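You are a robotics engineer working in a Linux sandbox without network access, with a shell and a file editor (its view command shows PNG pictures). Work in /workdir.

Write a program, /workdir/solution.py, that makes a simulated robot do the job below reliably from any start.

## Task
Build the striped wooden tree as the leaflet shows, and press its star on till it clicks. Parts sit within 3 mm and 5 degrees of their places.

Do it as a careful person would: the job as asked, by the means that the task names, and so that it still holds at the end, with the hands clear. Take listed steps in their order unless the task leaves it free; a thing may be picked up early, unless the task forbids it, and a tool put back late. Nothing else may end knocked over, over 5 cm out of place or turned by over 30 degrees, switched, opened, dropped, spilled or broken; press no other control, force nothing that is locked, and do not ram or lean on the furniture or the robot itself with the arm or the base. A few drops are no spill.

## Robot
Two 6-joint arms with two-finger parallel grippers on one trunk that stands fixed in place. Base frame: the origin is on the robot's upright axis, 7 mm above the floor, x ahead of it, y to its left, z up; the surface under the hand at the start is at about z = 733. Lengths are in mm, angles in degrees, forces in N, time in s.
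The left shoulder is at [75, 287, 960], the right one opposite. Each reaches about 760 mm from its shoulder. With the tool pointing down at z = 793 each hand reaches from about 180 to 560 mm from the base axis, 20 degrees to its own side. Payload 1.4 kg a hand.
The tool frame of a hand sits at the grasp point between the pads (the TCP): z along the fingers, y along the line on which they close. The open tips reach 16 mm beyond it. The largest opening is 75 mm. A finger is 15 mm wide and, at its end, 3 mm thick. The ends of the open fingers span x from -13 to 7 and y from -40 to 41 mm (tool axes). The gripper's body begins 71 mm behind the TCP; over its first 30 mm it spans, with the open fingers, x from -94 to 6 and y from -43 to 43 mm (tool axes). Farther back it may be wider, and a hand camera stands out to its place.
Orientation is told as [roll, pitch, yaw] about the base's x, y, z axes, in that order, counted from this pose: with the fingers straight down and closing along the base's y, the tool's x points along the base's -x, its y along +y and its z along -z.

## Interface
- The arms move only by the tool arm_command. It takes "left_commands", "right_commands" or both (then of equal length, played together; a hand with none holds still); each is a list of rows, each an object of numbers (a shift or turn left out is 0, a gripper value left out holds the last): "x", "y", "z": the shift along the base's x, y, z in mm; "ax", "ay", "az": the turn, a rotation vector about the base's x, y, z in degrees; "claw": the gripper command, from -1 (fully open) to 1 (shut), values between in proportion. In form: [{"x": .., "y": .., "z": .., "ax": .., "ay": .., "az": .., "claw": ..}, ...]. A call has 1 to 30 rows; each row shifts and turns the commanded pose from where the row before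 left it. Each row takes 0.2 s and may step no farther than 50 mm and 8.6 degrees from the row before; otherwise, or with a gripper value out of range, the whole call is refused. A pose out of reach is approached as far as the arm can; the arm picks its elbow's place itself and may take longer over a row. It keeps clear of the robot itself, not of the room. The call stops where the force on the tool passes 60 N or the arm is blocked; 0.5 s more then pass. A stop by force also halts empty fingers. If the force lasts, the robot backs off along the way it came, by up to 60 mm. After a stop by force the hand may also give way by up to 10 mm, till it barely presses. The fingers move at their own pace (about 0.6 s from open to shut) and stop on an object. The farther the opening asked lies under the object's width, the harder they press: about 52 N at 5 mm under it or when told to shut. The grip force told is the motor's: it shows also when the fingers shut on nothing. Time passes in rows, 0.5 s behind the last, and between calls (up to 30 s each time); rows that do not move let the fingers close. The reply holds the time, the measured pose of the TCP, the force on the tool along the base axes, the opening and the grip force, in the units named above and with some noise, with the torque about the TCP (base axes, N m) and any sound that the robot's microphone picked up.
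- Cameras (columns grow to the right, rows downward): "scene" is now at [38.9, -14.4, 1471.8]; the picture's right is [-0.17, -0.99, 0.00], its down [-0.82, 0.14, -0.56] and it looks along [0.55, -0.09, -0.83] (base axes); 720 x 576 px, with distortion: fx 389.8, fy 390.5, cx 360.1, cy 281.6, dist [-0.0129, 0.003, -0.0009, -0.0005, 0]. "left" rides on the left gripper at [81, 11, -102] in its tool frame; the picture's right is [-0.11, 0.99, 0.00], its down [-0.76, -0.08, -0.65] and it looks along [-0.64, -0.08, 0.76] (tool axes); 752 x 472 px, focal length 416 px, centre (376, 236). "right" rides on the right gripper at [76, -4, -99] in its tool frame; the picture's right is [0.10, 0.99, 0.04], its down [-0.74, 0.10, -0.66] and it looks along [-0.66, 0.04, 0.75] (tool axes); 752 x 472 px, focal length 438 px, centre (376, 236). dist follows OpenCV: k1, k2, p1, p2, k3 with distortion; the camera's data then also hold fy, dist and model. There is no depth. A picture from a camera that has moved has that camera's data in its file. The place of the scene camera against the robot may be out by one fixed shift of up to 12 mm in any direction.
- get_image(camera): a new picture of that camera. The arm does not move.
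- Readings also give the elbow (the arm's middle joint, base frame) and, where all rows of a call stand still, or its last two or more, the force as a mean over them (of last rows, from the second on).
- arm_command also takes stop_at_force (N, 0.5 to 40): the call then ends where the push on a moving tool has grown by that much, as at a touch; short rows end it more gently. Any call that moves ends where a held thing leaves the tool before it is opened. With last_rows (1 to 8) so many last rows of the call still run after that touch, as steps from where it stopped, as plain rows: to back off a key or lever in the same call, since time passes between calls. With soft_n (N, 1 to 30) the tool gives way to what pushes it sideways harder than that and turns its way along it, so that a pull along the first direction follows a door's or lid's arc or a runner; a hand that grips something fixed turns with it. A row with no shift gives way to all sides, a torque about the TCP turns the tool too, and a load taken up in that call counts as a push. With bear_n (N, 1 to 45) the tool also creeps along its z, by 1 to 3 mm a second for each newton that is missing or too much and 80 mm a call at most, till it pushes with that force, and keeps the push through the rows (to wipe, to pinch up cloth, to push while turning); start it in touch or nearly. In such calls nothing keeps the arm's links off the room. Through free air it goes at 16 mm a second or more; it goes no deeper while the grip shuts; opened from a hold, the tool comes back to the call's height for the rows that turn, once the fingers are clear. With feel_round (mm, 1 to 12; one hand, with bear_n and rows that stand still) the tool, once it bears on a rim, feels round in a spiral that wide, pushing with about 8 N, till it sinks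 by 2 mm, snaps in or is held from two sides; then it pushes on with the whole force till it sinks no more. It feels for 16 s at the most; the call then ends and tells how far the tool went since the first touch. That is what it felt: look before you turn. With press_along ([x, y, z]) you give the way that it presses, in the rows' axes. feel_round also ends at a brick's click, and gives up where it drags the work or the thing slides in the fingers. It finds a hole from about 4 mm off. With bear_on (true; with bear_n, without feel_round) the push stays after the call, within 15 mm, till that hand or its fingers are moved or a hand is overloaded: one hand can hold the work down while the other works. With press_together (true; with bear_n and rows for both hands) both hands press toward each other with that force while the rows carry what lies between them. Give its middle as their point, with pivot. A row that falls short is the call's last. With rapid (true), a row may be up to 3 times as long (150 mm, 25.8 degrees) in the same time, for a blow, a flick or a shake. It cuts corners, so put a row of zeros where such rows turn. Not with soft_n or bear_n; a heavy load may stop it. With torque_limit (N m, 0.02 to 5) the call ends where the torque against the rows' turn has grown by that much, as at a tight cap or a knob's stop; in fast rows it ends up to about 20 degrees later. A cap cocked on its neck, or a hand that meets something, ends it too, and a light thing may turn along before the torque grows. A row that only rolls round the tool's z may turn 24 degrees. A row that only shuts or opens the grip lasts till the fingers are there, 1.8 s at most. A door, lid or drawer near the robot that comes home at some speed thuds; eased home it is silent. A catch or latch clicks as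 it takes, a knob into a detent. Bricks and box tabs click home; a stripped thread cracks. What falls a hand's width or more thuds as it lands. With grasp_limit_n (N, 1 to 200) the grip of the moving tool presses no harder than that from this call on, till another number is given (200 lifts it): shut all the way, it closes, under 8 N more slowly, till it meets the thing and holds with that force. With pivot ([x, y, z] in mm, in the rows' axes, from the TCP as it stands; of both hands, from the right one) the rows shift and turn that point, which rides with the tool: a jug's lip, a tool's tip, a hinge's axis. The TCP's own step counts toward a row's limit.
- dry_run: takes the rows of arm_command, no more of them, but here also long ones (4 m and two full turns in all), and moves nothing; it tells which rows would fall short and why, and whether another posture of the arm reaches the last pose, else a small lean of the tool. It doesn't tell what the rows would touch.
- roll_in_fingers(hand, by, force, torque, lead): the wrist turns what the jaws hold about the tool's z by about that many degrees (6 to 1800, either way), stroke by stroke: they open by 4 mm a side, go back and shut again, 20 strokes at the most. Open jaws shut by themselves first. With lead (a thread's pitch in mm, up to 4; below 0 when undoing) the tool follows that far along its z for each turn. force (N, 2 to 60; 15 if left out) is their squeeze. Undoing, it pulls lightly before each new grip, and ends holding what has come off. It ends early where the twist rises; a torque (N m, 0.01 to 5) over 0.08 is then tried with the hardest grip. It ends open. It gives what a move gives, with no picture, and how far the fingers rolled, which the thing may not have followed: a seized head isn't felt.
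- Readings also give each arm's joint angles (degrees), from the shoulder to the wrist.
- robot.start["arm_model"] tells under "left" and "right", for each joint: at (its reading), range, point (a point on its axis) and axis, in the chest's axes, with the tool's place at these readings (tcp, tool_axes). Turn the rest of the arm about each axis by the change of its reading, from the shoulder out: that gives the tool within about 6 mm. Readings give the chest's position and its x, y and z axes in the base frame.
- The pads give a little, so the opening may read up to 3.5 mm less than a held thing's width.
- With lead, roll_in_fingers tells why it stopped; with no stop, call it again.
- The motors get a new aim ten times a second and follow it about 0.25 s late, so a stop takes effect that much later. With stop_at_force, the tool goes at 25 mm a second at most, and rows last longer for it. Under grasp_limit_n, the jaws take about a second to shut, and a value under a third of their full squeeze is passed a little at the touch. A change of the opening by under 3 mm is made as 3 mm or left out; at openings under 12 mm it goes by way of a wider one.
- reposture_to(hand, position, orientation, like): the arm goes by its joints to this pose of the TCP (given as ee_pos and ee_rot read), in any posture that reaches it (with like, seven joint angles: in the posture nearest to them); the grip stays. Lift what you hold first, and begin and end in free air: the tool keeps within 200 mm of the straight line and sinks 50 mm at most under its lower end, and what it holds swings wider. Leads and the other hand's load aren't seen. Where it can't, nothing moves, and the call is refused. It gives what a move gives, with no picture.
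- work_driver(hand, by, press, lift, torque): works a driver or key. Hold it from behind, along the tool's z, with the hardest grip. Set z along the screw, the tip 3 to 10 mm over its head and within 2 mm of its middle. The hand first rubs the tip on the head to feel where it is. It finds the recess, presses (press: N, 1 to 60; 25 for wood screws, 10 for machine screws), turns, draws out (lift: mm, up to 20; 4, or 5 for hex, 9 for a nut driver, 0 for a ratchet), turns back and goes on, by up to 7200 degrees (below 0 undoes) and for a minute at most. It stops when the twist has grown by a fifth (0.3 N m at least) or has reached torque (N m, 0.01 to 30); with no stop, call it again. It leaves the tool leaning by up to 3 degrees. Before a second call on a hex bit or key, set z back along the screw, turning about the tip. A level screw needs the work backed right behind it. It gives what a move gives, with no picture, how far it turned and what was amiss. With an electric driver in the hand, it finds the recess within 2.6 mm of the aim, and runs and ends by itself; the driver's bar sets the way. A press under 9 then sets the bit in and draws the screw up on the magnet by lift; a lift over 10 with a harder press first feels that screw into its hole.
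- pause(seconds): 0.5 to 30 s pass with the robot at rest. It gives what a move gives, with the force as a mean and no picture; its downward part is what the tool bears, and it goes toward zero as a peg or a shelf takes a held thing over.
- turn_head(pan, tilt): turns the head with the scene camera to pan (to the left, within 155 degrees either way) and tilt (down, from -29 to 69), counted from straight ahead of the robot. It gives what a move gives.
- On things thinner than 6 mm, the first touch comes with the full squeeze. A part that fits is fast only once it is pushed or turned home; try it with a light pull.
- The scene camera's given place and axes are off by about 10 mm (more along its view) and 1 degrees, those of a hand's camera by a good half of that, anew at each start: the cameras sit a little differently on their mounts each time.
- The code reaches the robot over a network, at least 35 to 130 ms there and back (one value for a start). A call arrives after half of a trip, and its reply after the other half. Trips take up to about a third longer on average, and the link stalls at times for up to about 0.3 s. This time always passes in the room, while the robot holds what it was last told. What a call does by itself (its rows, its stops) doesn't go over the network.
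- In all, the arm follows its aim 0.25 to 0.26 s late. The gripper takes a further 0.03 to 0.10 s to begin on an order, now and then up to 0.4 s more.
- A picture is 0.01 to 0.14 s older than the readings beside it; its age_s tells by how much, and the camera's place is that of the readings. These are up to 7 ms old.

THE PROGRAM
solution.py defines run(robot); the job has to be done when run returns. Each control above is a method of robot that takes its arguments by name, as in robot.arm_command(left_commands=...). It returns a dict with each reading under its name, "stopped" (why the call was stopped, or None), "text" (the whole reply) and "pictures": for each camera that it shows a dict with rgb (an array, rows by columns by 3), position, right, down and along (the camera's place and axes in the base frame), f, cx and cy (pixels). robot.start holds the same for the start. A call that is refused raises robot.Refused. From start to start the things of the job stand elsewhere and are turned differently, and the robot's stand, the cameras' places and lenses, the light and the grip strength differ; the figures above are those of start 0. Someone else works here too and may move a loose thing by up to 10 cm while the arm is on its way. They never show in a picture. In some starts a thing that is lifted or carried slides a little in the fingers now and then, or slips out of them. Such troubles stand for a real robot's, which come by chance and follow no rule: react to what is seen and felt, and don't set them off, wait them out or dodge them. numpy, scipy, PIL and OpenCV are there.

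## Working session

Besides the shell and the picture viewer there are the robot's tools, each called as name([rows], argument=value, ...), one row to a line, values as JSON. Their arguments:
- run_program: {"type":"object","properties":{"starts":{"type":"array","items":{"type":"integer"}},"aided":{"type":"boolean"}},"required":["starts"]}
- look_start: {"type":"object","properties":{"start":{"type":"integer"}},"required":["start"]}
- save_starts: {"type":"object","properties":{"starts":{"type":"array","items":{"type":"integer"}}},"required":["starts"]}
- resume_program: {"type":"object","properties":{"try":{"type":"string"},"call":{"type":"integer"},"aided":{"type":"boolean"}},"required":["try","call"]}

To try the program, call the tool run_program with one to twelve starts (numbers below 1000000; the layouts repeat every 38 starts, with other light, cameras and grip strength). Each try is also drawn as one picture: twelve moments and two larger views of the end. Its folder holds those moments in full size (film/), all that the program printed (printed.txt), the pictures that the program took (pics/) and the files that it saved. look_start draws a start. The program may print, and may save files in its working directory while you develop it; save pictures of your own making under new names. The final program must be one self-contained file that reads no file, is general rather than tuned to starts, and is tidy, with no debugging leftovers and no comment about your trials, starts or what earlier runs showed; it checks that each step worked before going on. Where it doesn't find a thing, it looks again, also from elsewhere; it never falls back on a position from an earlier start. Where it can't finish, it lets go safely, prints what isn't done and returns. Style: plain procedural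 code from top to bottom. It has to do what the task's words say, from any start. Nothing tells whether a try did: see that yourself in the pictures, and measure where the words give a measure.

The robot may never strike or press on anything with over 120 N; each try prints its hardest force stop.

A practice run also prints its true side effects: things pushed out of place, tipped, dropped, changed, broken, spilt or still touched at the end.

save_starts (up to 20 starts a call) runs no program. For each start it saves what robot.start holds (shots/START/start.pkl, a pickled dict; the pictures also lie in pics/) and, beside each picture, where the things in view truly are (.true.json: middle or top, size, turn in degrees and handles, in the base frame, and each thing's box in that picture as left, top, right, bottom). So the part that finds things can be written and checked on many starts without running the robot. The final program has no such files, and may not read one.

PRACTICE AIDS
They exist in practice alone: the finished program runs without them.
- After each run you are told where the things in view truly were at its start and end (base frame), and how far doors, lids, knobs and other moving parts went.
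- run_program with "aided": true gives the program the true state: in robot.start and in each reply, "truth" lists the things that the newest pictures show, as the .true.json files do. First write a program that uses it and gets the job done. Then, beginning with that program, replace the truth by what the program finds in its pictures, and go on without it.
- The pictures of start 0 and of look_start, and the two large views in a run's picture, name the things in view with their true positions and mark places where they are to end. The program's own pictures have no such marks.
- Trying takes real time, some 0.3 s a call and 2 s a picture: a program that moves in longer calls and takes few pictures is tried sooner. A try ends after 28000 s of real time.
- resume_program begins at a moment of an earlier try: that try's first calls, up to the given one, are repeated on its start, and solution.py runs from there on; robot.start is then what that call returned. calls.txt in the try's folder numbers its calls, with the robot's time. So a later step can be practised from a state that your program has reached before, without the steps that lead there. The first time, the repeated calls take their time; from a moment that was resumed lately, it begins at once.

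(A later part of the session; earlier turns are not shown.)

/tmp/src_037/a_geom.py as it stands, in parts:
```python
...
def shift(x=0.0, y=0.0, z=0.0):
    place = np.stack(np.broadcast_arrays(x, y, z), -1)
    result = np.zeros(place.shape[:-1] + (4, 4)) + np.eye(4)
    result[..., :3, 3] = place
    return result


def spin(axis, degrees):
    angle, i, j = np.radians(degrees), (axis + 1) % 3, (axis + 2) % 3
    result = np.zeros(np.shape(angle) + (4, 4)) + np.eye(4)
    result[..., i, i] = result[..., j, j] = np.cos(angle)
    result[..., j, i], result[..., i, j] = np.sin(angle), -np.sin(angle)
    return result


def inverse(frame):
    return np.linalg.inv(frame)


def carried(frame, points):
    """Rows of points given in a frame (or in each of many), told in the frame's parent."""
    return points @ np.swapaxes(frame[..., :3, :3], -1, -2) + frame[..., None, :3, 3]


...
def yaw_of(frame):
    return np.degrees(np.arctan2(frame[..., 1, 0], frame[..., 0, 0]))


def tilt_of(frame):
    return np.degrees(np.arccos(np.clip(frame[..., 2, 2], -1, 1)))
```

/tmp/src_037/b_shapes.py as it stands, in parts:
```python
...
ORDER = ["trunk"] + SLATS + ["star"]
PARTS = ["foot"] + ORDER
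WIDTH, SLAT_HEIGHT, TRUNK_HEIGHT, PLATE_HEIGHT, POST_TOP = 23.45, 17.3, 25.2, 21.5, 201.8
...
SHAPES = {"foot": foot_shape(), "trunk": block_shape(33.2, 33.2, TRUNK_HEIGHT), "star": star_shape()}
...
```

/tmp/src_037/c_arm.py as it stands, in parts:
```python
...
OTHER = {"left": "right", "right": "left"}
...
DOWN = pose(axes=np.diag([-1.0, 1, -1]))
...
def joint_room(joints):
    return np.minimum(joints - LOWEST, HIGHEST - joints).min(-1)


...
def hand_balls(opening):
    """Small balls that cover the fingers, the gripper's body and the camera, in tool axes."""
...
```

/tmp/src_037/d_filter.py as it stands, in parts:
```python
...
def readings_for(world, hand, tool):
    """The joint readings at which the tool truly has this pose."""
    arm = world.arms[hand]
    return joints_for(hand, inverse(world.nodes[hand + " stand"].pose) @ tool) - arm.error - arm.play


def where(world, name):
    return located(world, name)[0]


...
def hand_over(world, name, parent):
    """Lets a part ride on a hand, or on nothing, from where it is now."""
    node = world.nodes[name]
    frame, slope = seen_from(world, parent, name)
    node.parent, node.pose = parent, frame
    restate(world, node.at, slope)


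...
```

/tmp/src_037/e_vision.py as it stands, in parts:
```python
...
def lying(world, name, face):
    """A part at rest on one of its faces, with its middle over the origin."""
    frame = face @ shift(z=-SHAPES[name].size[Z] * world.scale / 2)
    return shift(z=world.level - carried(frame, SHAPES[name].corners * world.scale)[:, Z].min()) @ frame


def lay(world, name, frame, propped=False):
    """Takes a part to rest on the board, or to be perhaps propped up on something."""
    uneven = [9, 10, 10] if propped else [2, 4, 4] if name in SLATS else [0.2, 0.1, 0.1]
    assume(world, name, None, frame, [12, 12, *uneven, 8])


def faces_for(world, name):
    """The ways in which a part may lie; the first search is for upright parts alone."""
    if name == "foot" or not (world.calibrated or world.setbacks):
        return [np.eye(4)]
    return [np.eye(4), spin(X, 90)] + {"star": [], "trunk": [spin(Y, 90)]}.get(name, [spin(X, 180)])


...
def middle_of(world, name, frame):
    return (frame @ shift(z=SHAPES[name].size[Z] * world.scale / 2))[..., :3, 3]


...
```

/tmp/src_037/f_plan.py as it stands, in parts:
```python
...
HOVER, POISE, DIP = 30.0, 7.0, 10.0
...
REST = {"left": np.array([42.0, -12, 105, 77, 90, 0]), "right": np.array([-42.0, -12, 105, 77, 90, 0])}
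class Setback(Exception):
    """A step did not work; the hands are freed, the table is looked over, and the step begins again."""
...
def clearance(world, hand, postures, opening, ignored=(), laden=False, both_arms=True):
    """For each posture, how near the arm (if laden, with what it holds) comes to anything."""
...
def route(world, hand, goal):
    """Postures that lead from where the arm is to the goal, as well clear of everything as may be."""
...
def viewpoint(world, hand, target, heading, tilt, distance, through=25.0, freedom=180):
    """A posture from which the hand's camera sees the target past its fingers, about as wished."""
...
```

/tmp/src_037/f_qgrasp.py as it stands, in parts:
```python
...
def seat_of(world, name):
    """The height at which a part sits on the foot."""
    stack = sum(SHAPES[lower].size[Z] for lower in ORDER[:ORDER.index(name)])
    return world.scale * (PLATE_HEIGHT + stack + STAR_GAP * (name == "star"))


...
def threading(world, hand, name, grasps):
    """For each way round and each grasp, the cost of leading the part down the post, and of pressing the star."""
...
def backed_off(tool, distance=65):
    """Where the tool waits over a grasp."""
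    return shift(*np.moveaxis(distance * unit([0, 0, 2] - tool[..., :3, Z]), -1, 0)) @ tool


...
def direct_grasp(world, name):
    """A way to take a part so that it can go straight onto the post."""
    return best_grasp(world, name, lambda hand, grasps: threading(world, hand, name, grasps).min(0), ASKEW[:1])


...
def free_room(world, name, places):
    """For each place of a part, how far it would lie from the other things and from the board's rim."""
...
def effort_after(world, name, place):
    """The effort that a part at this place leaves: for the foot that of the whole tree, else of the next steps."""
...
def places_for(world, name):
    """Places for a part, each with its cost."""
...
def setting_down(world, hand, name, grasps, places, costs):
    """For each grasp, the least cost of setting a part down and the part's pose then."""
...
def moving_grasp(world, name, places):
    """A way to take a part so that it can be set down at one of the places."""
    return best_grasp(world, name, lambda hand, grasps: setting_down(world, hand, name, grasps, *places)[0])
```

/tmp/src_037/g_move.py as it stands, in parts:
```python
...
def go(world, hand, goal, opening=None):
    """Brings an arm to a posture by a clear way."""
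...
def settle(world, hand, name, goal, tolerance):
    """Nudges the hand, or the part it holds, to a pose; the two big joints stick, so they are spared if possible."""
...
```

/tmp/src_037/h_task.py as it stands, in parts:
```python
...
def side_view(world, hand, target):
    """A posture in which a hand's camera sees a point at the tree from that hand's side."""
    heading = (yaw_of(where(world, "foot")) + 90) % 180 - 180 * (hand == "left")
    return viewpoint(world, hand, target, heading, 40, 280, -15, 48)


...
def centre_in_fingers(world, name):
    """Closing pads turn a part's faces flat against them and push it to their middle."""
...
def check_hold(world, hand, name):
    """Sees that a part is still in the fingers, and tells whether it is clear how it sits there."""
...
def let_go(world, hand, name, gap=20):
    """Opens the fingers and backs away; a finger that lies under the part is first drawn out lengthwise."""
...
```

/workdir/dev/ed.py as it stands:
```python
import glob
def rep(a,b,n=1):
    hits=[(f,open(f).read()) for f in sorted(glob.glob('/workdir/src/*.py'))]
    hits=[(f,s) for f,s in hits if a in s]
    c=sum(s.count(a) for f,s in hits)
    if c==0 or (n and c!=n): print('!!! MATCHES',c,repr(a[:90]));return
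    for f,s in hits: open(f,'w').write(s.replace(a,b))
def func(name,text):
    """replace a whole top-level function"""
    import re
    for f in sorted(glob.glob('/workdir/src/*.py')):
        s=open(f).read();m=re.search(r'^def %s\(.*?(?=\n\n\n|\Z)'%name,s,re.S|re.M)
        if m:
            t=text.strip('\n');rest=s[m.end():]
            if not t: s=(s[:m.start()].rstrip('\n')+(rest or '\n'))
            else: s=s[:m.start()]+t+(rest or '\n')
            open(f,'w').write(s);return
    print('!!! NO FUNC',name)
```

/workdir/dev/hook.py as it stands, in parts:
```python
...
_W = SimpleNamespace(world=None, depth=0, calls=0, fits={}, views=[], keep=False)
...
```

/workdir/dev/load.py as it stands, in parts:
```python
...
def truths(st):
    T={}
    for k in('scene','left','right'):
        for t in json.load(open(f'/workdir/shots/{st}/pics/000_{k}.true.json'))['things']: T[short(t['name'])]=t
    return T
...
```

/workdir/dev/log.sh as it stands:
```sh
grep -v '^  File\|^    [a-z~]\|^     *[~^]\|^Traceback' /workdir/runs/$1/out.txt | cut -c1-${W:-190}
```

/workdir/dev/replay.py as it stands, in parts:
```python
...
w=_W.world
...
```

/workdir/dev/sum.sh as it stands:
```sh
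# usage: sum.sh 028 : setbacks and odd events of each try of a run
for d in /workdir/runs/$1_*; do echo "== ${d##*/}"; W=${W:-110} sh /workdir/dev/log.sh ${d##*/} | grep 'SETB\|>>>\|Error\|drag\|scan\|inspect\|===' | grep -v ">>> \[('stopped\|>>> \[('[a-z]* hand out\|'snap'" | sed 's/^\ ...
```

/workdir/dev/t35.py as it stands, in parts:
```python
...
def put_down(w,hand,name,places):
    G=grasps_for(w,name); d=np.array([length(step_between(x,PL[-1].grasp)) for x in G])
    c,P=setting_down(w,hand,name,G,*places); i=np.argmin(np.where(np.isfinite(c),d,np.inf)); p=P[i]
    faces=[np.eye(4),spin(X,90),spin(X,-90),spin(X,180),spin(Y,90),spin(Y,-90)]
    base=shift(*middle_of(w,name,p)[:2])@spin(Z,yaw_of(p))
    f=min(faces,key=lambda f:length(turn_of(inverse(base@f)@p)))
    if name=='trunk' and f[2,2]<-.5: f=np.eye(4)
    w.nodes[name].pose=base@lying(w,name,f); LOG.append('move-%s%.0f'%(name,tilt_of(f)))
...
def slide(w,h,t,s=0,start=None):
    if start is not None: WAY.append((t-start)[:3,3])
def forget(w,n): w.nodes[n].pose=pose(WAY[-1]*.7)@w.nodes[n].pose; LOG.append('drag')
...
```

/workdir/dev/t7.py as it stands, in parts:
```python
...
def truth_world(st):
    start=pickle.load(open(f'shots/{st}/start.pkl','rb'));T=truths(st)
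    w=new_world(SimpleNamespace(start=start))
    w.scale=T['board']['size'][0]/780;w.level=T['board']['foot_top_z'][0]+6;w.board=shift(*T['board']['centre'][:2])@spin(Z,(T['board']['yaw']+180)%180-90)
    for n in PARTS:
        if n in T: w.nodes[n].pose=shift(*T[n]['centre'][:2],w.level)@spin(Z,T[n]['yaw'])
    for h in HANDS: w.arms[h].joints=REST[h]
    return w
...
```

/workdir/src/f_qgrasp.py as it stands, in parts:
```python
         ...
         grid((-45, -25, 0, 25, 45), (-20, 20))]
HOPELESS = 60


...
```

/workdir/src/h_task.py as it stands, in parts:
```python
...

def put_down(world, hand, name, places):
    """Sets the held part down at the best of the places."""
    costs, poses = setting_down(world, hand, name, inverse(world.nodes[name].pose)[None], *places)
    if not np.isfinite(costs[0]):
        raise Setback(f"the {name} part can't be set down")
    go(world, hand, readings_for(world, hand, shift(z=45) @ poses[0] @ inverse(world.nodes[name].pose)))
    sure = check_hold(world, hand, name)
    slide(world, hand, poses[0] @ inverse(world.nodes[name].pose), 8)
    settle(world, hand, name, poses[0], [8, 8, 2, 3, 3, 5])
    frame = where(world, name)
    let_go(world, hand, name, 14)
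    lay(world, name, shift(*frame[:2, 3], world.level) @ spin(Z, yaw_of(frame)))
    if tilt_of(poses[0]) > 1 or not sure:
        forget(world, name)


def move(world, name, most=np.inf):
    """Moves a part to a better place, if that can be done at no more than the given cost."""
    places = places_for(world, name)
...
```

run_program(starts=[342,343,344])

```text
start 342: the program ran to its end; ended at 934 s after 538 calls; force stops 0; side effects: none; picture: runs/038_start342/film.png
truly, at the start (base frame, mm): tree foot middle [561.0, -71.0, 840.0], turned -173.0 degrees; tree trunk middle [406.0, -123.0, 752.0], turned 164.0 degrees; green tree slat middle [632.0, 88.0, 748.0], turned -5.0 degrees; red tree slat middle [500.0, -454.0, 748.0], turned 68.0 degrees; teal tree slat middle [578.0, -206.0, 748.0], turned 175.0 degrees; orange tree slat middle [463.0, 109.0, 748.0], turned 49.0 degrees; cream tree slat middle [372.0, 221.0, 748.0], turned -84.0 degrees; purple tree slat middle [315.0, -337.0, 748.0], turned 131.0 degrees; blue tree slat middle [357.0, 31.0, 748.0], turned -105.0 degrees; pink tree slat middle [313.0, -158.0, 748.0], turned -125.0 degrees; tree star middle [345.0, -209.0, 772.0], turned 78.0 degrees; tree parts board middle [446.0, -131.0, 740.0], turned -102.0 degrees; tree leaflet middle [736.0, -267.0, 866.0], turned -104.0 degrees
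truly, at the end (base frame, mm): tree foot middle [470.0, -23.0, 840.0], turned -178.0 degrees; tree trunk middle [469.0, -23.0, 775.0], turned -178.0 degrees; green tree slat middle [469.0, -23.0, 796.0], turned 2.0 degrees; red tree slat middle [469.0, -23.0, 814.0], turned -178.0 degrees; teal tree slat middle [469.0, -23.0, 831.0], turned -178.0 degrees; orange tree slat middle [469.0, -23.0, 849.0], turned 2.0 degrees; cream tree slat middle [469.0, -23.0, 866.0], turned -178.0 degrees; purple tree slat middle [469.0, -23.0, 884.0], turned -178.0 degrees; blue tree slat middle [469.0, -23.0, 901.0], turned 2.0 degrees; pink tree slat middle [469.0, -23.0, 919.0], turned -178.0 degrees; tree star middle [470.0, -23.0, 962.0], turned 1.0 degrees
The tree is built and its star has clicked on.

start 343: the program ran to its end; ended at 879 s after 485 calls; force stops 0; side effects: none; picture: runs/038_start343/film.png
truly, at the start (base frame, mm): tree foot middle [393.0, -89.0, 838.0], turned 158.0 degrees; tree trunk middle [248.0, -69.0, 753.0], turned 133.0 degrees; green tree slat middle [329.0, 116.0, 749.0], turned -90.0 degrees; red tree slat middle [261.0, -318.0, 749.0], turned 1.0 degrees; teal tree slat middle [456.0, -386.0, 749.0], turned -71.0 degrees; orange tree slat middle [207.0, 100.0, 749.0], turned -84.0 degrees; cream tree slat middle [478.0, 183.0, 747.0], turned -82.0 degrees; purple tree slat middle [227.0, -426.0, 749.0], turned 152.0 degrees; blue tree slat middle [278.0, 162.0, 749.0], turned 117.0 degrees; pink tree slat middle [311.0, -208.0, 749.0], turned 45.0 degrees; tree star middle [252.0, -167.0, 772.0], turned 91.0 degrees; tree parts board middle [323.0, -89.0, 742.0], turned -89.0 degrees; tree leaflet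 middle [632.0, -56.0, 867.0], turned -94.0 degrees
truly, at the end (base frame, mm): tree foot middle [393.0, -89.0, 838.0], turned 158.0 degrees; green tree slat middle [392.0, -89.0, 796.0], turned 158.0 degrees; red tree slat middle [392.0, -89.0, 813.0], turned 158.0 degrees; teal tree slat middle [392.0, -89.0, 830.0], turned -23.0 degrees; orange tree slat middle [393.0, -89.0, 847.0], turned 157.0 degrees; cream tree slat middle [487.0, 195.0, 746.0], turned -77.0 degrees; purple tree slat middle [227.0, -426.0, 749.0], turned 152.0 degrees; blue tree slat middle [278.0, 162.0, 749.0], turned 117.0 degrees; pink tree slat middle [311.0, -208.0, 749.0], turned 45.0 degrees; tree star middle [252.0, -167.0, 772.0], turned 91.0 degrees; painted t-shirt middle [496.0, 480.0, 766.0], its own corners (two of the hem, then the upper outer ends) [[575.0, 484.0, 736.0], [503.0, 476.0, 736.0], [447.0, 578.0, 736.0], [551.0, 403.0, 736.0]], the middle of its top edge [413.0, 502.0, 740.0], 20% lying open
Not done; not on the tree: cream, purple, blue, pink, star

start 344: the program ran to its end; ended at 1037 s after 591 calls; force stops 0; side effects: none; picture: runs/038_start344/film.png
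truly, at the start (base frame, mm): tree foot middle [582.0, -70.0, 836.0], turned 172.0 degrees; tree trunk middle [404.0, -91.0, 751.0], turned -107.0 degrees; green tree slat middle [444.0, 99.0, 748.0], turned 92.0 degrees; red tree slat middle [630.0, -274.0, 748.0], turned 106.0 degrees; teal tree slat middle [519.0, -233.0, 748.0], turned -14.0 degrees; orange tree slat middle [384.0, 27.0, 748.0], turned 88.0 degrees; cream tree slat middle [611.0, 138.0, 748.0], turned 116.0 degrees; purple tree slat middle [425.0, -343.0, 748.0], turned -109.0 degrees; blue tree slat middle [360.0, 181.0, 748.0], turned -47.0 degrees; pink tree slat middle [549.0, -426.0, 748.0], turned -41.0 degrees; tree star middle [422.0, -191.0, 771.0], turned 103.0 degrees; tree parts board middle [500.0, -119.0, 740.0], turned -90.0 degrees
truly, at the end (base frame, mm): tree foot middle [521.0, -61.0, 836.0], turned -180.0 degrees; tree trunk middle [521.0, -61.0, 774.0], turned -179.0 degrees; green tree slat middle [521.0, -61.0, 794.0], turned 1.0 degrees; red tree slat middle [521.0, -61.0, 811.0], turned -179.0 degrees; teal tree slat middle [521.0, -61.0, 827.0], turned 0.0 degrees; orange tree slat middle [521.0, -61.0, 844.0], turned 0.0 degrees; cream tree slat middle [521.0, -61.0, 861.0], turned -180.0 degrees; purple tree slat middle [521.0, -61.0, 878.0], turned -180.0 degrees; blue tree slat middle [521.0, -61.0, 895.0], turned 0.0 degrees; pink tree slat middle [521.0, -61.0, 912.0], turned 0.0 degrees; tree star middle [521.0, -61.0, 953.0], turned 0.0 degrees
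The tree is built and its star has clicked on.
```

```bash
cd /workdir && N=40 sh dev/sum.sh 038; W=150 sh dev/log.sh 038_start343 | awk '/DROPPED cream 0/{f=1} f' | head -120
```

```text
== 038_start342
 104 === NO DROP green 0
 138 ! the green part does not show in its place
 143 inspect_tree green
 283 === DROPPED cream 0
 287 === NO DROP cream 1
 313 ! the cream part lies elsewhere than was thought
 458 === NO DROP pink 0
== 038_start343
  91 ! stopped in row 11 (left hand): the held thing left the tool
 113 === DROPPED green 0
 134 === DROPPED green 1
 281 ! stopped in row 10 (right hand): the held thing left the tool
 344 ! stopped in row 6 (left hand): the held thing left the tool
 349 scan orange
 439 === NO DROP cream 0
 451 ! the cream part can't be set down
 453 ! the cream part can't be set down
 455 ! the cream part can't be set down
 457 ! the cream part can't be set down
 459 ! the cream part can't be set down
 461 ! the cream part can't be set down
 463 ! the cream part can't be set down
 465 ! the cream part can't be set down
 467 ! the cream part can't be set down
 469 ! the cream part can't be set down
 471 ! the cream part can't be set down
 473 ! the cream part can't be set down
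 475 ! the cream part can't be set down
 477 ! the cream part can't be set down
 479 ! the cream part can't be set down
 481 ! the cream part can't be set down
 481 ! the cream part can't be set down
== 038_start344
 119 === DROPPED green 0
 123 === NO DROP green 1
 307 === NO DROP cream 0
 313 ! the cream part is not where it was
 496 === DROPPED pink 0
 505 ! the pink part lies elsewhere than was thought
 509 === NO DROP pink 1
```

View /workdir/runs/038_start343/film.png

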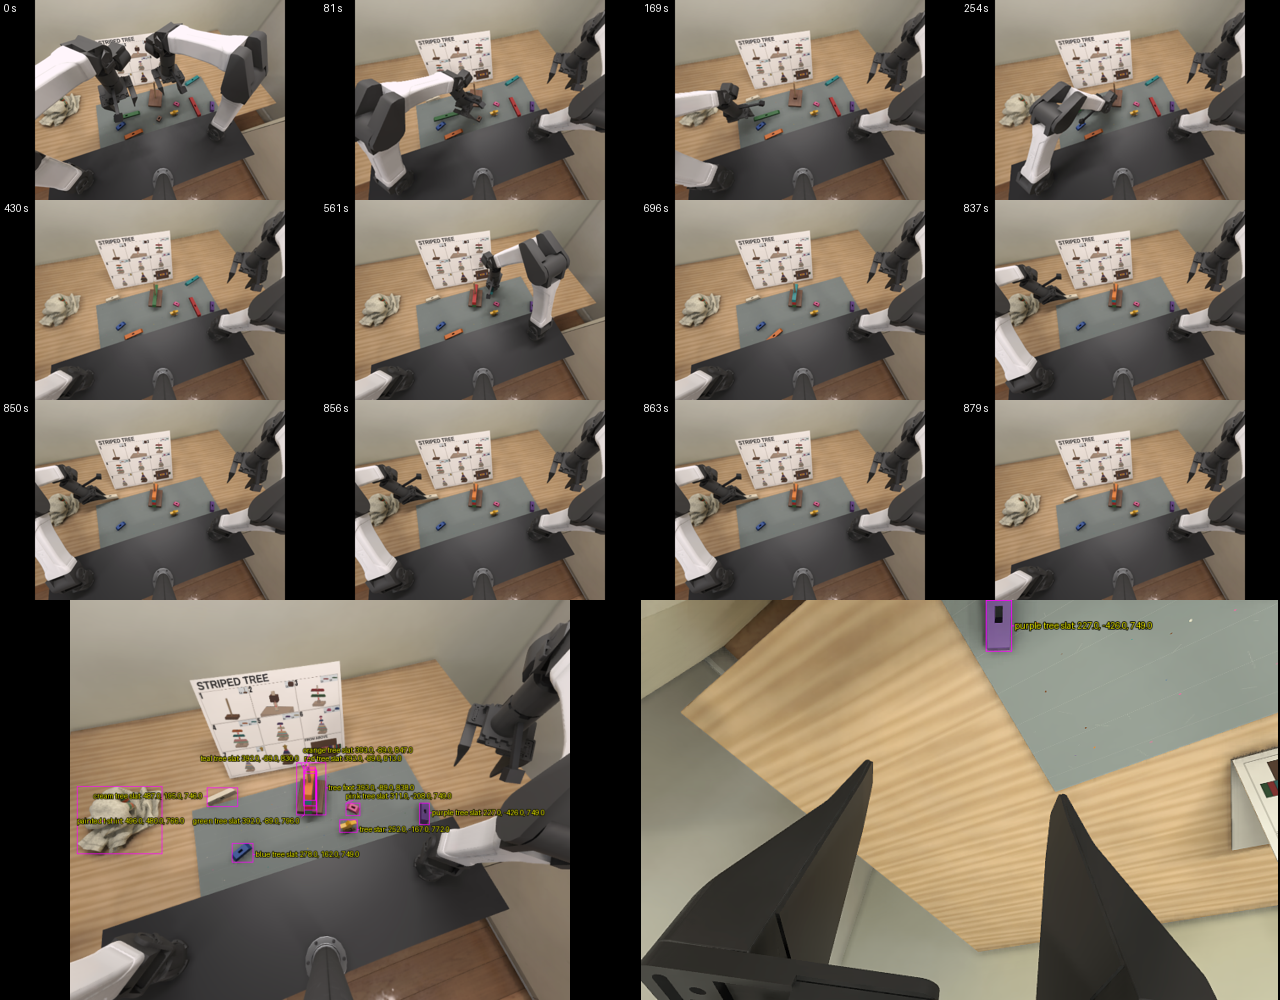

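```bash
cd /workdir && W=190 sh dev/log.sh 038_start343 | awk '$1>=436' | head -60; W=190 sh dev/log.sh 038_start343 | grep -n 'search.*cream'; cat dev/replay.py
```

```text
Trying again: stopped in row 11 (left hand): the held thing left the tool
Trying again: stopped in row 10 (right hand): the held thing left the tool
Trying again: stopped in row 6 (left hand): the held thing left the tool
 439   815 look scene 10 !red:0.39/1 
 439   815 === NO DROP cream 0
 439   815 make_way cream
 439   815  move cream
 439   815   approach left cream
 442   824    look left 2  
 443   826    fingers 43 43.0 0.1
 446   830    look left 2  
 447   832    slid [-1.4  0.3 -1.1  0.2 -0.1  0.1] F [0.5, 0.3, 1.2]
 448   832    look left 1  
 448   832    settled left True [-0.2  0.5  0.7  0.3 -0.4 -0. ]
 449   834   fingers 0 22.0 50.6
 450   836   slid [-1.8  0.1 -2.9  0.   0.4 -0. ] F [-0.1, 0.0, -2.0]
 451   836   look left 1 !cream:0.45/15 inhand [31.5 -0.  21.1]
 451   836   put_down left cream
 451   836    SETBACK the cream part can't be set down
Trying again: the cream part can't be set down
 453   837 look scene 10 cream:0.87/0 !red:0.43/1 inhand [34.6 -0.2 21.9]
 453   837 put_down left cream
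 453   837  SETBACK the cream part can't be set down
Trying again: the cream part can't be set down
 455   839 look scene 10 !red:0.46/1 cream:0.83/1 inhand [34.6 -0.2 21.8]
 455   839 put_down left cream
 455   839  SETBACK the cream part can't be set down
Trying again: the cream part can't be set down
 457   841 look scene 10 !red:0.44/1 cream:0.83/1 inhand [34.5 -0.2 21.8]
 457   841 put_down left cream
 457   841  SETBACK the cream part can't be set down
Trying again: the cream part can't be set down
 459   844 look scene 10 !red:0.46/1 cream:0.83/0 inhand [34.5 -0.2 21.7]
 459   844 put_down left cream
 459   844  SETBACK the cream part can't be set down
Trying again: the cream part can't be set down
 461   846 look scene 10 !red:0.46/1 cream:0.87/0 inhand [34.6 -0.2 21.7]
 461   846 put_down left cream
 461   846  SETBACK the cream part can't be set down
Trying again: the cream part can't be set down
 463   848 look scene 11 cream:0.83/0 inhand [34.6 -0.2 21.7]
 463   848 put_down left cream
 463   848  SETBACK the cream part can't be set down
Trying again: the cream part can't be set down
 465   850 look scene 11 cream:0.86/0 inhand [34.6 -0.2 21.6]
 465   850 put_down left cream
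 465   850  SETBACK the cream part can't be set down
Trying again: the cream part can't be set down
 467   852 look scene 10 !red:0.46/1 cream:0.85/0 inhand [34.6 -0.2 21.6]
 467   852 put_down left cream
 467   852  SETBACK the cream part can't be set down
Trying again: the cream part can't be set down
 469   854 look scene 10 !red:0.46/1 cream:0.85/0 inhand [34.6 -0.2 21.6]
 469   854 put_down left cream
 469   854  SETBACK the cream part can't be set down
Trying again: the cream part can't be set down
 471   856 look scene 11 cream:0.84/0 inhand [34.6 -0.1 21.6]
 471   856 put_down left cream
 471   856  SETBACK the cream part can't be set down
Trying again: the cream part can't be set down
# usage: replay.py run [call numbers to draw...]
exec(open('/workdir/dev/load.py').read())
RUN=glob.glob('/workdir/runs/'+sys.argv[1])[0]
if os.environ.get('NEW'): exec(open('/workdir/dev/hook.py').read())
else: exec(open(RUN+'/solution.py').read())
def records(run):
    f=open(run+'/rec.pkl','rb');L=[]
    while True:
        try: L.append(pickle.load(f))
        except EOFError: return L
class Done(BaseException): pass
class Fake:
    Refused=type('Refused',(Exception,),{})
    def __init__(s,last): s.L=records(RUN);s.last=last;s.pics=sorted(glob.glob(RUN+'/pics/*.png'),key=lambda p:int(os.path.basename(p).split('_')[0]))[3:];s.start=s.L[0][2]
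    def __getattr__(s,n):
        def f(**k):
            if _W.calls>=min(s.last,len(s.L)-1): raise Done
            _W.calls+=1;m,kk,v=s.L[_W.calls]
            if m!=n or set(k)!=set(kk) or k.get('camera')!=kk.get('camera'): print('DIVERGED at',_W.calls,file=sys.stderr);raise Done
            for c,p in v['pictures'].items(): p['rgb']=cv2.imread(s.pics.pop(0))[...,::-1].copy()
            return v
        return f
want=list(map(int,sys.argv[2:]));_W.keep=lambda c:c in want
out=sys.stdout;sys.stdout=open('/workdir/dev/replay.txt','w')
try: _run(Fake(max(want) if want else 1e9))
except (Done,Setback): pass
finally: sys.stdout.close();sys.stdout=out
w=_W.world
if _W.views: sheet(_W.views,min(3,len(_W.views)) if len(_W.views)!=4 else 2,'/workdir/dev/a.png',.8 if len(_W.views) not in(1,2,4) else 1)
```

```bash
cd /workdir && W=150 sh dev/log.sh 038_start343 | awk '$1>=113 && $1<=235' | grep -v 'look scene\|slid \|fingers' | head -90
```

```text
 113   219 forget green
 113   219 === DROPPED green 0
 117   228 search scene green True (array([351. , 198.7, 751.1]), -52, 92)
 117   228 approach left green
 119   235  forget green
 120   235  look left 5  
 120   235  search left green True (array([351.5, 198.5, 748.9]), -52, 89)
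 123   240  look left 7  
 125   242  look left 3  
 126   244  settled left True [ 0.6 -0.8  0.3 -0.1 -0.2  0.2]
 129   248 look left 7 green:0.99/2 inhand [30.3 17.7  8.1]
 131   254 let_go left green
 134   261 forget green
 134   261 === DROPPED green 1
 138   269 search scene green True (array([384.3, 137.7, 756.8]), 122, 180)
 138   269 make_way green
 138   269  move green
 138   269   approach left green
 140   278    forget green
 141   278    look left 5  
 141   278    search left green True (array([385.2, 137.7, 755.6]), 122, 180)
 144   283    look left 6  
 146   286    look left 3  
 146   286    settled left True [ 0.6  0.4  1.1 -0.2  0.   0.1]
 149   290   look left 5 green:1.00/1 inhand [30.5  0.1 -6.8]
 149   290   put_down left green
 152   295    look left 1 green:0.98/0 inhand [30.5  0.1 -6.6]
 153   299    settled green True [ 0.1 -1.7  0.9 -0.3 -0.1  0. ]
 153   299    let_go left green
 156   307    forget green
 159   314 search scene green True (array([376.3, 127.8, 751.3]), 128, 89)
 159   314 make_way green
 159   314  move green
 159   314   approach left green
 161   323    forget green
 162   323    look left 7  
 162   323    search left green True (array([377. , 128.2, 750.8]), 127, 91)
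 165   328    look left 5  
 167   330    look left 4  
 168   332    settled left True [-1.4 -0.2  0.9 -0.6  0.1 -0. ]
 171   335   look left 6 green:0.98/0 inhand [ 1.8 18.   8.4]
 171   335   put_down left green
 174   341    look left 2 green:0.99/0 inhand [ 1.  17.9  8.4]
 177   346    settled green True [-0.5  0.5  1.7  0.1  0.4  0.1]
 177   346    let_go left green
 180   353    forget green
 183   360 search scene green True (array([385. , 136.2, 740. ]), 124, 1)
 183   360 approach left green
 185   366  forget green
 186   366  look left 6  
 186   366  search left green True (array([385.2, 136.4, 739.3]), 123, 1)
 189   372  look left 9  
 191   376  look left 8  
 193   379  settled left True [-0.  -0.9  0.3 -0.2  0.1 -0. ]
 196   384 look left 10 green:0.98/1 inhand [66.2 -0.2 19.5]
 198   385 thread left green
 198   385  line_up left green
 202   397   look left 5 green:0.98/0 inhand [66.5 -0.2 19.6] post [-0.9 -0.1 26.2  0.9 -0.1 -0.1]
 203   397   look right 7 green:0.98/2 inhand [65.7 -0.1 19.5] post [-1.7  0.3 26.3  0.9 -0.1 -0.2]
 206   402   settled green True [-0.  -0.5 -2.6  0.6 -0.1  0.3]
 207   402   look left 5 green:0.95/0 inhand [66.5 -0.1 19.6] post [-0.7 -0.3  4.  -0.8 -1.4  0.3]
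 208   402   look right 7 green:0.97/2 inhand [66.3 -0.1 19.6] post [-0.6 -0.3  3.7 -0.9 -1.3  0.2]
 208   402  dip left green
 210   404  look left 4 green:0.96/0 inhand [66.2 -0.1 19.6] post [ 1.1 -0.4 -6.1  0.3 -1.4  0.2]
 211   404  look right 7 green:0.95/1 inhand [65.5 -0.1 19.3] post [ 0.4 -0.1 -5.9  0.3 -1.4  0.1]
 211   404  lead_down left green
 215   413  let_go left green
 217   417  forget green
 218   417  look right 5 !trunk:0.41/4 
 223   430 approach right red
 227   437  look right 7  
 230   442  look right 5  
 232   445  look right 3  
 233   447  settled right True [ 1.2 -0.2  1.8  0.2 -0.4 -0.4]
```

```bash
cd /workdir && cat > dev/t36.py <<'EOF'
import sys
sys.argv=['x','038_start343','442','446','448','451','453']
exec(open('/workdir/dev/replay.py').read())
import pickle
print(_W.calls)
w2=copy.copy(w); w2.robot=None; w2.reply={k:v for k,v in w.reply.items() if k!='pictures'}
pickle.dump(w2,open('/tmp/w343.pkl','wb'))
EOF
time python dev/t36.py; cat dev/load.py
```

```text
453
import glob,pickle,json,sys,time,os
for _f in sorted(glob.glob('/workdir/src/*.py')): exec(compile(open(_f).read(),_f,'exec'))
np.set_printoptions(precision=2,suppress=True,linewidth=190)
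if 'DRAG' not in globals(): DRAG=STICK=np.zeros(6)
def short(n): return n.split()[0] if 'slat' in n else n.split()[-1]
def truths(st):
    T={}
    for k in('scene','left','right'):
        for t in json.load(open(f'/workdir/shots/{st}/pics/000_{k}.true.json'))['things']: T[short(t['name'])]=t
    return T
def middle(w,n):
    c=carried(where(w,n),np.array([[0,0,SHAPES[n].size[2]*w.scale/2]]))[0];return c
def draw(w,v,fits=None,cover=True):
    im=np.ascontiguousarray(v.shot['rgb'][...,::-1]).copy()
    if cover:
        e=cv2.morphologyEx((v.cover<FAR).astype(np.uint8),cv2.MORPH_GRADIENT,np.ones((2,2)))>0;im[e]=(255,120,0)
        e=cv2.morphologyEx(board_area(w,v,0).astype(np.uint8),cv2.MORPH_GRADIENT,np.ones((2,2)))>0;im[e]=(0,255,255)
    for n,f in (fits or {}).items():
        if f is None: continue
        for u,m in zip(f.samples.pixels,f.met):
            x,y=np.round(u).astype(int);im[max(y,0):y+2,max(x,0):x+2]=(0,255,0) if m>.5 else (0,0,255)
    return im
def sheet(ims,cols,out,sc=1):
    ims=[cv2.resize(i,None,fx=sc,fy=sc,interpolation=cv2.INTER_AREA) for i in ims]
    H=max(i.shape[0] for i in ims);W=max(i.shape[1] for i in ims)
    ims=[np.pad(i,((0,H-i.shape[0]),(0,W-i.shape[1]),(0,0))) for i in ims]
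    while len(ims)%cols: ims.append(ims[0]*0)
    cv2.imwrite(out,np.vstack([np.hstack(ims[k:k+cols]) for k in range(0,len(ims),cols)]))
real	1m21.198s
user	1m53.335s
sys	0m0.682s
```

View /workdir/dev/a.png

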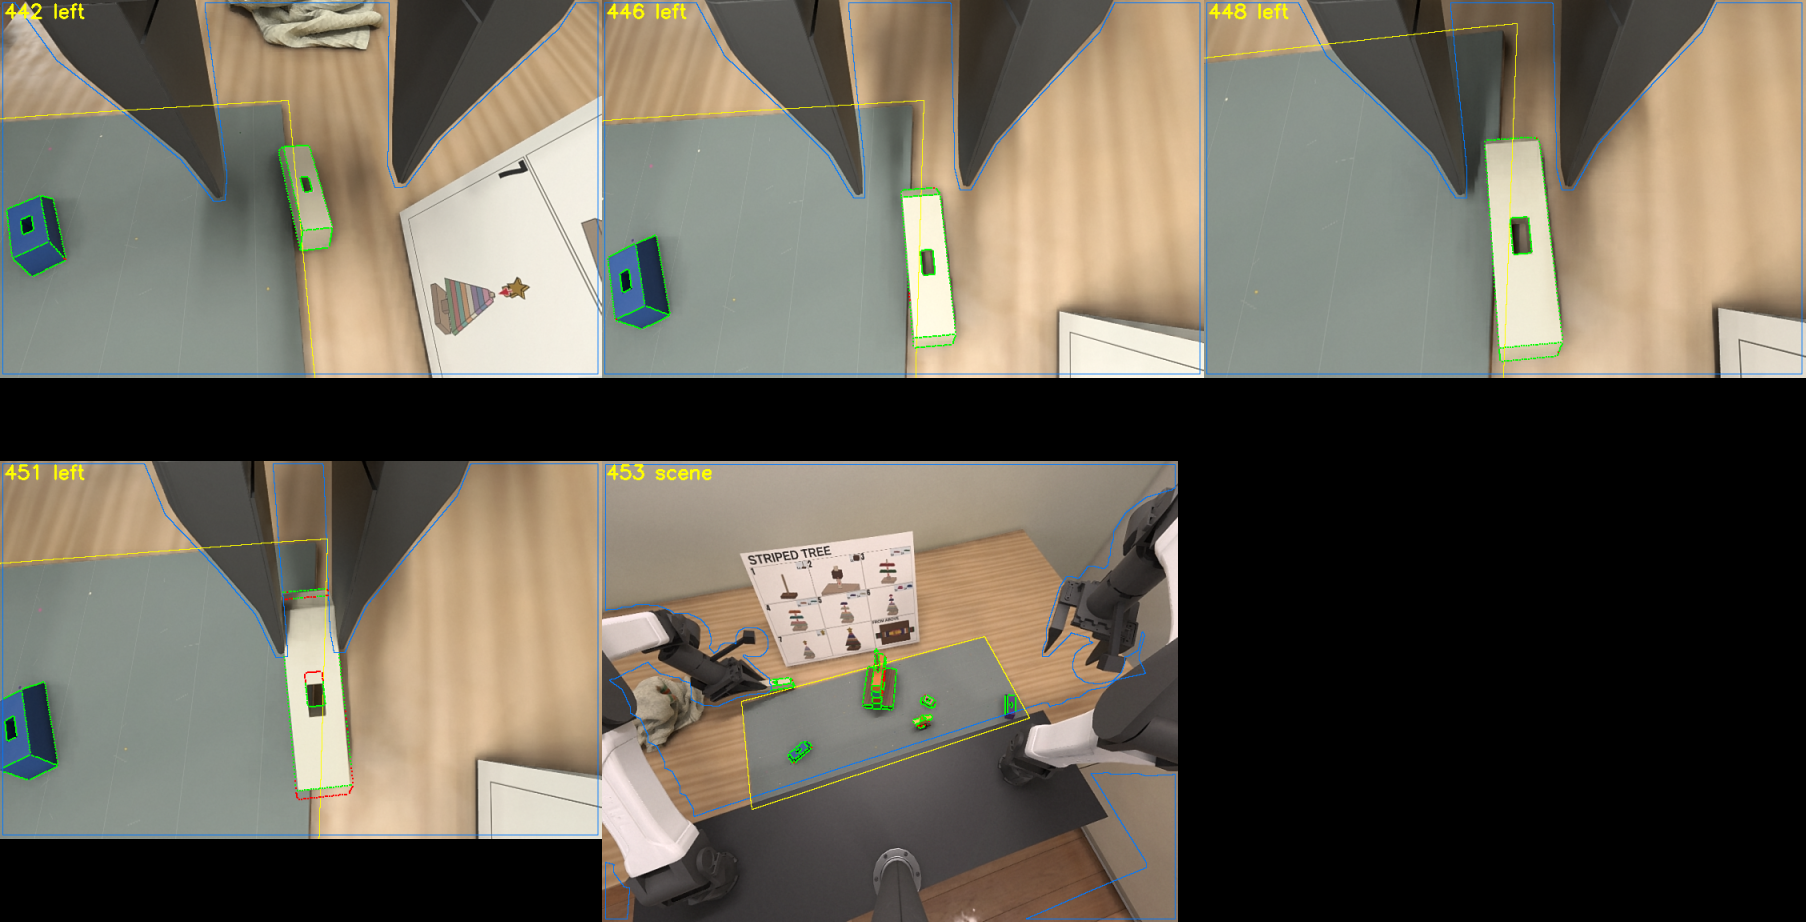

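```bash
cd /workdir && cat > dev/t37.py <<'EOF'
exec(open('/workdir/dev/load.py').read())
w=pickle.load(open('/tmp/w343.pkl','rb'))
name,hand='cream','left'
g=inverse(w.nodes[name].pose)
print(g, np.degrees(np.arccos(-g[Z,Z])))
pl,c=places_for(w,name); print(c)
for p in pl[:6]:
  for way in (0,180):
    P=p@spin(Z,way)@shift(z=-w.level)@lying(w,name,np.eye(4)); T=(P@g)[None]
    b=hand_balls(37); h=carried(T,b[:,:3])[...,Z]-b[:,3]-w.level
    J=readings_for(w,hand,T)
    print(p[:2,3],way,'h',h[:,b[:,Z]<-20].min(1),'room',joint_room(J),J[0], clearance(w,hand,J,37,both_arms=False,ignored=[name,'table']))
print(threading(w,hand,name,g[None]))
try: print(setting_down(w,hand,name,g[None],pl,c))
except Setback as e: print(e)
EOF
python dev/t37.py; grep -n "def lying" -A12 src/e_vision.py
```

```text
[[-0.78  0.02 -0.63 34.57]
 [ 0.01  1.    0.03 -0.21]
 [ 0.63  0.02 -0.78 21.89]
 [ 0.    0.    0.    1.  ]] 38.89020287294748
[2.05 2.68 3.3  2.7  4.51 3.81 5.07 4.15 4.19 9.11 7.21 9.54 6.11 6.47]
[410. 100.] 0 h [5.16] room [-23.83] [-30.6   93.42  13.61 111.83  89.58   5.22] [-19.56]
[410. 100.] 180 h [5.16] room [-67.65] [-30.    35.3  155.46 -49.66  91.45 185.65] [-8.95]
[410. 180.] 0 h [5.16] room [-23.62] [-19.88  93.63  13.61 111.62  89.64   5.15] [-60.89]
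[410. 180.] 180 h [5.16] room [-67.54] [-19.33  35.59 163.25 -57.74  91.36 185.54] [-6.62]
[290.  40.] 0 h [5.16] room [50.43] [-20.68  47.41 108.75  35.94 127.57 -66.17] [13.16]
[290.  40.] 180 h [5.16] room [22.08] [-72.4   62.68  76.86  65.92  59.93  50.97] [-13.41]
[370.  40.] 0 h [5.16] room [-23.85] [-40.8   93.39  13.61 111.85  89.56   5.25] [9.21]
[370.  40.] 180 h [5.16] room [-67.73] [-40.14  35.34 154.83 -49.08  91.51 185.73] [-4.63]
[410. 260.] 0 h [5.16] room [-23.49] [ -7.5   93.76  13.61 111.49  89.66   5.12] [-75.27]
[410. 260.] 180 h [5.16] room [-67.51] [ -6.96  36.83 167.49 -63.21  91.33 185.51] [8.06]
[350.  80.] 0 h [5.16] room [32.95] [-12.76  57.5   87.32  55.05 124.47 -52.92] [-7.91]
[350.  80.] 180 h [5.16] room [35.77] [-63.35  56.38  89.48  52.23  55.32  64.57] [9.01]
[[inf]
 [inf]]
(array([inf]), array([[[  0.87,   0.5 ,   0.  , 410.  ],
        [ -0.5 ,   0.87,   0.  , 100.  ],
        [  0.  ,   0.  ,   1.  , 739.98],
        [  0.  ,   0.  ,   0.  ,   1.  ]]]))
430:def lying(world, name, face):
431-    """A part at rest on one of its faces, with its middle over the origin."""
432-    frame = face @ shift(z=-SHAPES[name].size[Z] * world.scale / 2)
433-    return shift(z=world.level - carried(frame, SHAPES[name].corners * world.scale)[:, Z].min()) @ frame
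434-
435-
436-def lay(world, name, frame, propped=False):
437-    """Takes a part to rest on the board, or to be perhaps propped up on something."""
438-    uneven = [9, 10, 10] if propped else [2, 4, 4] if name in SLATS else [0.2, 0.1, 0.1]
439-    assume(world, name, None, frame, [12, 12, *uneven, 8])
440-
441-
442-def faces_for(world, name):
```

```bash
cd /workdir && cat > /tmp/e.py <<'EOF'
exec(open('/workdir/dev/ed.py').read())
func('put_down', '''def put_down(world, hand, name, places):
    """Sets the held part down at the best of the places, as squarely as the hand can."""
    grasps = inverse(world.nodes[name].pose) @ EASED
    costs, poses = setting_down(world, hand, name, grasps, *places)
    if not np.isfinite(costs.min()):
        raise Setback(f"the {name} part can't be set down")
    eased = np.isfinite(costs).argmax()
    goal = poses[eased] @ grasps[eased] @ world.nodes[name].pose
    go(world, hand, readings_for(world, hand, shift(z=45) @ goal @ inverse(world.nodes[name].pose)))
    sure = check_hold(world, hand, name)
    slide(world, hand, goal @ inverse(world.nodes[name].pose), 8)
    settle(world, hand, name, goal, [8, 8, 2, 3, 3, 5])
    frame = where(world, name)
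    let_go(world, hand, name, 14)
    lay(world, name, shift(*frame[:2, 3], world.level) @ spin(Z, yaw_of(frame)))
    if eased or tilt_of(goal) > 1 or not sure:
        forget(world, name)
''')
rep('''HOPELESS = 60
''','''# Turns about the pads and lifts by which the hand may be eased where it can't set a part down squarely.
EASED = spin(Y, [0, 0, 0, -12, 12, -30, 30]) @ shift(z=-np.array([0, 5, 12, 20, 20, 35, 35]))
HOPELESS = 60
''')
EOF
python /tmp/e.py; cat dev/t35.py
```

```text
import os; os.environ['OMP_NUM_THREADS']=os.environ['OPENBLAS_NUM_THREADS']='1'
__name__='x'
exec(open('/workdir/dev/t7.py').read())
LOG=[]
def pick(w,plan):
    g=grasps_for(w,plan.name); i=np.argmin([abs(step_between(x,plan.grasp)*[3,3,1,1,1,1]).sum() for x in g])
    PL.append(plan)
PL=[]
_bg=best_grasp
def put_down(w,hand,name,places):
    G=grasps_for(w,name); d=np.array([length(step_between(x,PL[-1].grasp)) for x in G])
    c,P=setting_down(w,hand,name,G,*places); i=np.argmin(np.where(np.isfinite(c),d,np.inf)); p=P[i]
    faces=[np.eye(4),spin(X,90),spin(X,-90),spin(X,180),spin(Y,90),spin(Y,-90)]
    base=shift(*middle_of(w,name,p)[:2])@spin(Z,yaw_of(p))
    f=min(faces,key=lambda f:length(turn_of(inverse(base@f)@p)))
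    if name=='trunk' and f[2,2]<-.5: f=np.eye(4)
    w.nodes[name].pose=base@lying(w,name,f); LOG.append('move-%s%.0f'%(name,tilt_of(f)))
def approach(*a): pass
def back_off(*a): pass
WAY=[]
def slide(w,h,t,s=0,start=None):
    if start is not None: WAY.append((t-start)[:3,3])
def forget(w,n): w.nodes[n].pose=pose(WAY[-1]*.7)@w.nodes[n].pose; LOG.append('drag')
seed=int(sys.argv[1]); rng=np.random.default_rng(seed); t0=time.time()
sts=[s for s in range(76) if all(k in truths(s) for k in PARTS+['board'])]
while time.time()-t0<float(sys.argv[2]):
    st=rng.choice(sts); w0=truth_world(st); w0.robot=None; w0.reply=None; w0.peg=inverse(w0.board)@where(w0,'star')
    try: move(w0,'foot',effort_after(w0,'foot',where(w0,'foot'))-10)
    except Setback: continue
    for rep in range(10):
        w=copy.deepcopy(w0); k=rng.integers(10); n=ORDER[k]; LOG.clear()
        for m in ORDER[:k]: w.nodes[m].parent='foot'; w.nodes[m].pose=shift(z=seat_of(w,m))
        kind=rng.choice(['shift','drop']); f=0
        if kind=='shift' and n=='star': continue
        for _ in range(100):
            a=rng.uniform(0,7); d=np.array([np.cos(a),np.sin(a)])
            if kind=='shift': p=shift(*d*rng.uniform(40,100))@where(w,n)
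            else:
                w.calibrated=True; F=faces_for(w,n); f=rng.integers(1,len(F)); u=rng.random()
                p=shift(*(u*where(w,n)+(1-u)*where(w,'foot'))[:2,3]+d*rng.uniform(0,80))@spin(Z,rng.uniform(0,360))@lying(w,n,F[f])
            g,rim=free_room(w,n,p[None])
            if g[0]>3 and (inverse(w.board)@p)[0,3]>-175 and carried(inverse(w.board)@p,SHAPES[n].corners)[:,0].max()<225: break
        else: continue
        w.nodes[n].pose=p; ok=False
        for it in range(8):
            if direct_grasp(w,n): ok=True;break
            try: make_way(w,n)
            except Setback as e: LOG.append('STUCK');break
        print('ok ' if ok else 'BAD',kind,f,st,n,p[:2,3].round(),round(float(yaw_of(p))),'foot',where(w,'foot')[:2,3].round(),'gap%.0f'%g[0],*LOG,flush=True)
        if not ok: pickle.dump((w,n),open('/workdir/dev/bad_%d_%s_%d.pkl'%(st,n,p[0,3]),'wb'))
```

```bash
cd /workdir && cat > dev/t38.py <<'EOF'
import os; os.environ['OMP_NUM_THREADS']=os.environ['OPENBLAS_NUM_THREADS']='1'
__name__='x'
exec(open('/workdir/dev/t7.py').read())
seed=int(sys.argv[1]); rng=np.random.default_rng(seed); t0=time.time()
sts=[s for s in range(76) if all(k in truths(s) for k in PARTS+['board'])]
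def try_down(w,h,n):
    grasps = inverse(w.nodes[n].pose) @ EASED
    for sb in range(4):
        w.setbacks=sb
        try:
            costs, poses = setting_down(w, h, n, grasps, *places_for(w,n))
            if not np.isfinite(costs.min()): msg='NONE'; continue
            e=np.isfinite(costs).argmax()
            route(w,h,readings_for(w,h,shift(z=45)@poses[e]@grasps[e]))
            return 'down%d/%d'%(e,sb)
        except Setback as x: msg=str(x)
    return 'BAD '+msg
while time.time()-t0<float(sys.argv[2]):
    st=rng.choice(sts); w0=truth_world(st); w0.robot=None; w0.reply=None; w0.peg=inverse(w0.board)@where(w0,'star')
    pl,c=places_for(w0,'foot')
    if len(c) and c.min()<effort_after(w0,'foot',where(w0,'foot'))-12: w0.nodes['foot'].pose=pl[c.argmin()]
    for rep in range(10):
        w=copy.deepcopy(w0); k=rng.integers(10); n=ORDER[k]
        for m in ORDER[:k]: w.nodes[m].parent='foot'; w.nodes[m].pose=shift(z=seat_of(w,m))
        kind=rng.choice(['stay','shift','drop']); f=0
        if kind=='shift' and n=='star': continue
        for _ in range(100):
            a=rng.uniform(0,7); d=np.array([np.cos(a),np.sin(a)])
            if kind=='stay': p=where(w,n); break
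            if kind=='shift': p=shift(*d*rng.uniform(40,100))@where(w,n)
            else:
                w.calibrated=True; F=faces_for(w,n); f=rng.integers(1,len(F)); u=rng.random()
                p=shift(*(u*where(w,n)+(1-u)*where(w,'foot'))[:2,3]+d*rng.uniform(0,80))@spin(Z,rng.uniform(0,360))@lying(w,n,F[f])
            g,rim=free_room(w,n,p[None])
            if g[0]>3 and (inverse(w.board)@p)[0,3]>-175 and carried(inverse(w.board)@p,SHAPES[n].corners)[:,0].max()<225: break
        else: continue
        w.nodes[n].pose=p
        plan=direct_grasp(w,n); direct=bool(plan)
        try: plan=plan or moving_grasp(w,n,places_for(w,n))
        except Setback: plan=None
        if not plan: continue
        h=plan.hand; out=[]
        # the way there
        for sb in range(4):
            w.setbacks=sb; w.arms[h].joints=REST[h].copy(); w.arms[OTHER[h]].joints=REST[OTHER[h]].copy(); w.arms[h].opening=75
            try:
                J=viewpoint(w,h,middle_of(w,n,p),yaw_of(p@plan.grasp@DOWN)+rng.uniform(-20,20)*sb,0,240+SHAPES[n].size[Z]/2); route(w,h,J); w.arms[h].joints=J
                w.arms[h].opening=plan.opening; route(w,h,readings_for(w,h,backed_off(p@plan.grasp))); out.append('to%d'%sb); break
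            except Setback as x: msg=str(x)
        else: out.append('BAD to '+msg)
        w.setbacks=0
        w.arms[h].joints=readings_for(w,h,p@plan.grasp); hand_over(w,n,h); centre_in_fingers(w,n)
        w.arms[h].joints=readings_for(w,h,shift(z=50)@p@plan.grasp); w.arms[h].opening=plan.width
        if joint_room(w.arms[h].joints)<-1: out.append('BAD lift')
        big=rng.choice([1,1,3])
        w.nodes[n].pose=shift(rng.normal()*2.5,0,rng.normal()*2.5)@shift(z=8)@spin(Y,rng.normal()*4*big)@shift(z=-8)@w.nodes[n].pose
        if direct:
            g=inverse(w.nodes[n].pose); t=threading(w,h,n,g[None])
            if np.isfinite(t.min()):
                try:
                    J=readings_for(w,h,where(w,'foot')@shift(z=POST_TOP*w.scale+HOVER)@spin(Z,180*t.argmin())@g); route(w,h,J); w.arms[h].joints=J
                    ahead = (where(w, n) - where(w, h))[:3, 3] * [0.4, 0.4, 0]
                    J=side_view(w,OTHER[h],where(w, "foot")[:3, 3] + ahead + [0, 0, POST_TOP * w.scale]); route(w,OTHER[h],J); out.append('thread')
                except Setback as x: out.append('BAD thread '+str(x))
            else: out.append('nothread')
        print(kind,f,st,n,h,p[:2,3].round(),round(float(yaw_of(p))),'big',big,*out,try_down(w,h,n),flush=True)
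EOF
(python dev/t38.py 1 500 > /tmp/m1.txt 2>&1 & python dev/t38.py 2 500 > /tmp/m2.txt 2>&1; wait); cat /tmp/m1.txt /tmp/m2.txt | wc -l; cat /tmp/m1.txt /tmp/m2.txt | grep -o 'down./.\|to[0-9]\|nothread\| thread' | sort | uniq -c; grep -h 'BAD\|Error' /tmp/m1.txt /tmp/m2.txt | head -40
```

```text
260
    135  thread
    228 down0/0
      8 down1/0
      8 down2/0
      4 down3/0
      6 down4/0
      3 down5/0
      2 down6/0
     11 nothread
    260 to0
shift 0 35 red left [461. 302.] 99 big 3 to0 thread BAD NONE
```

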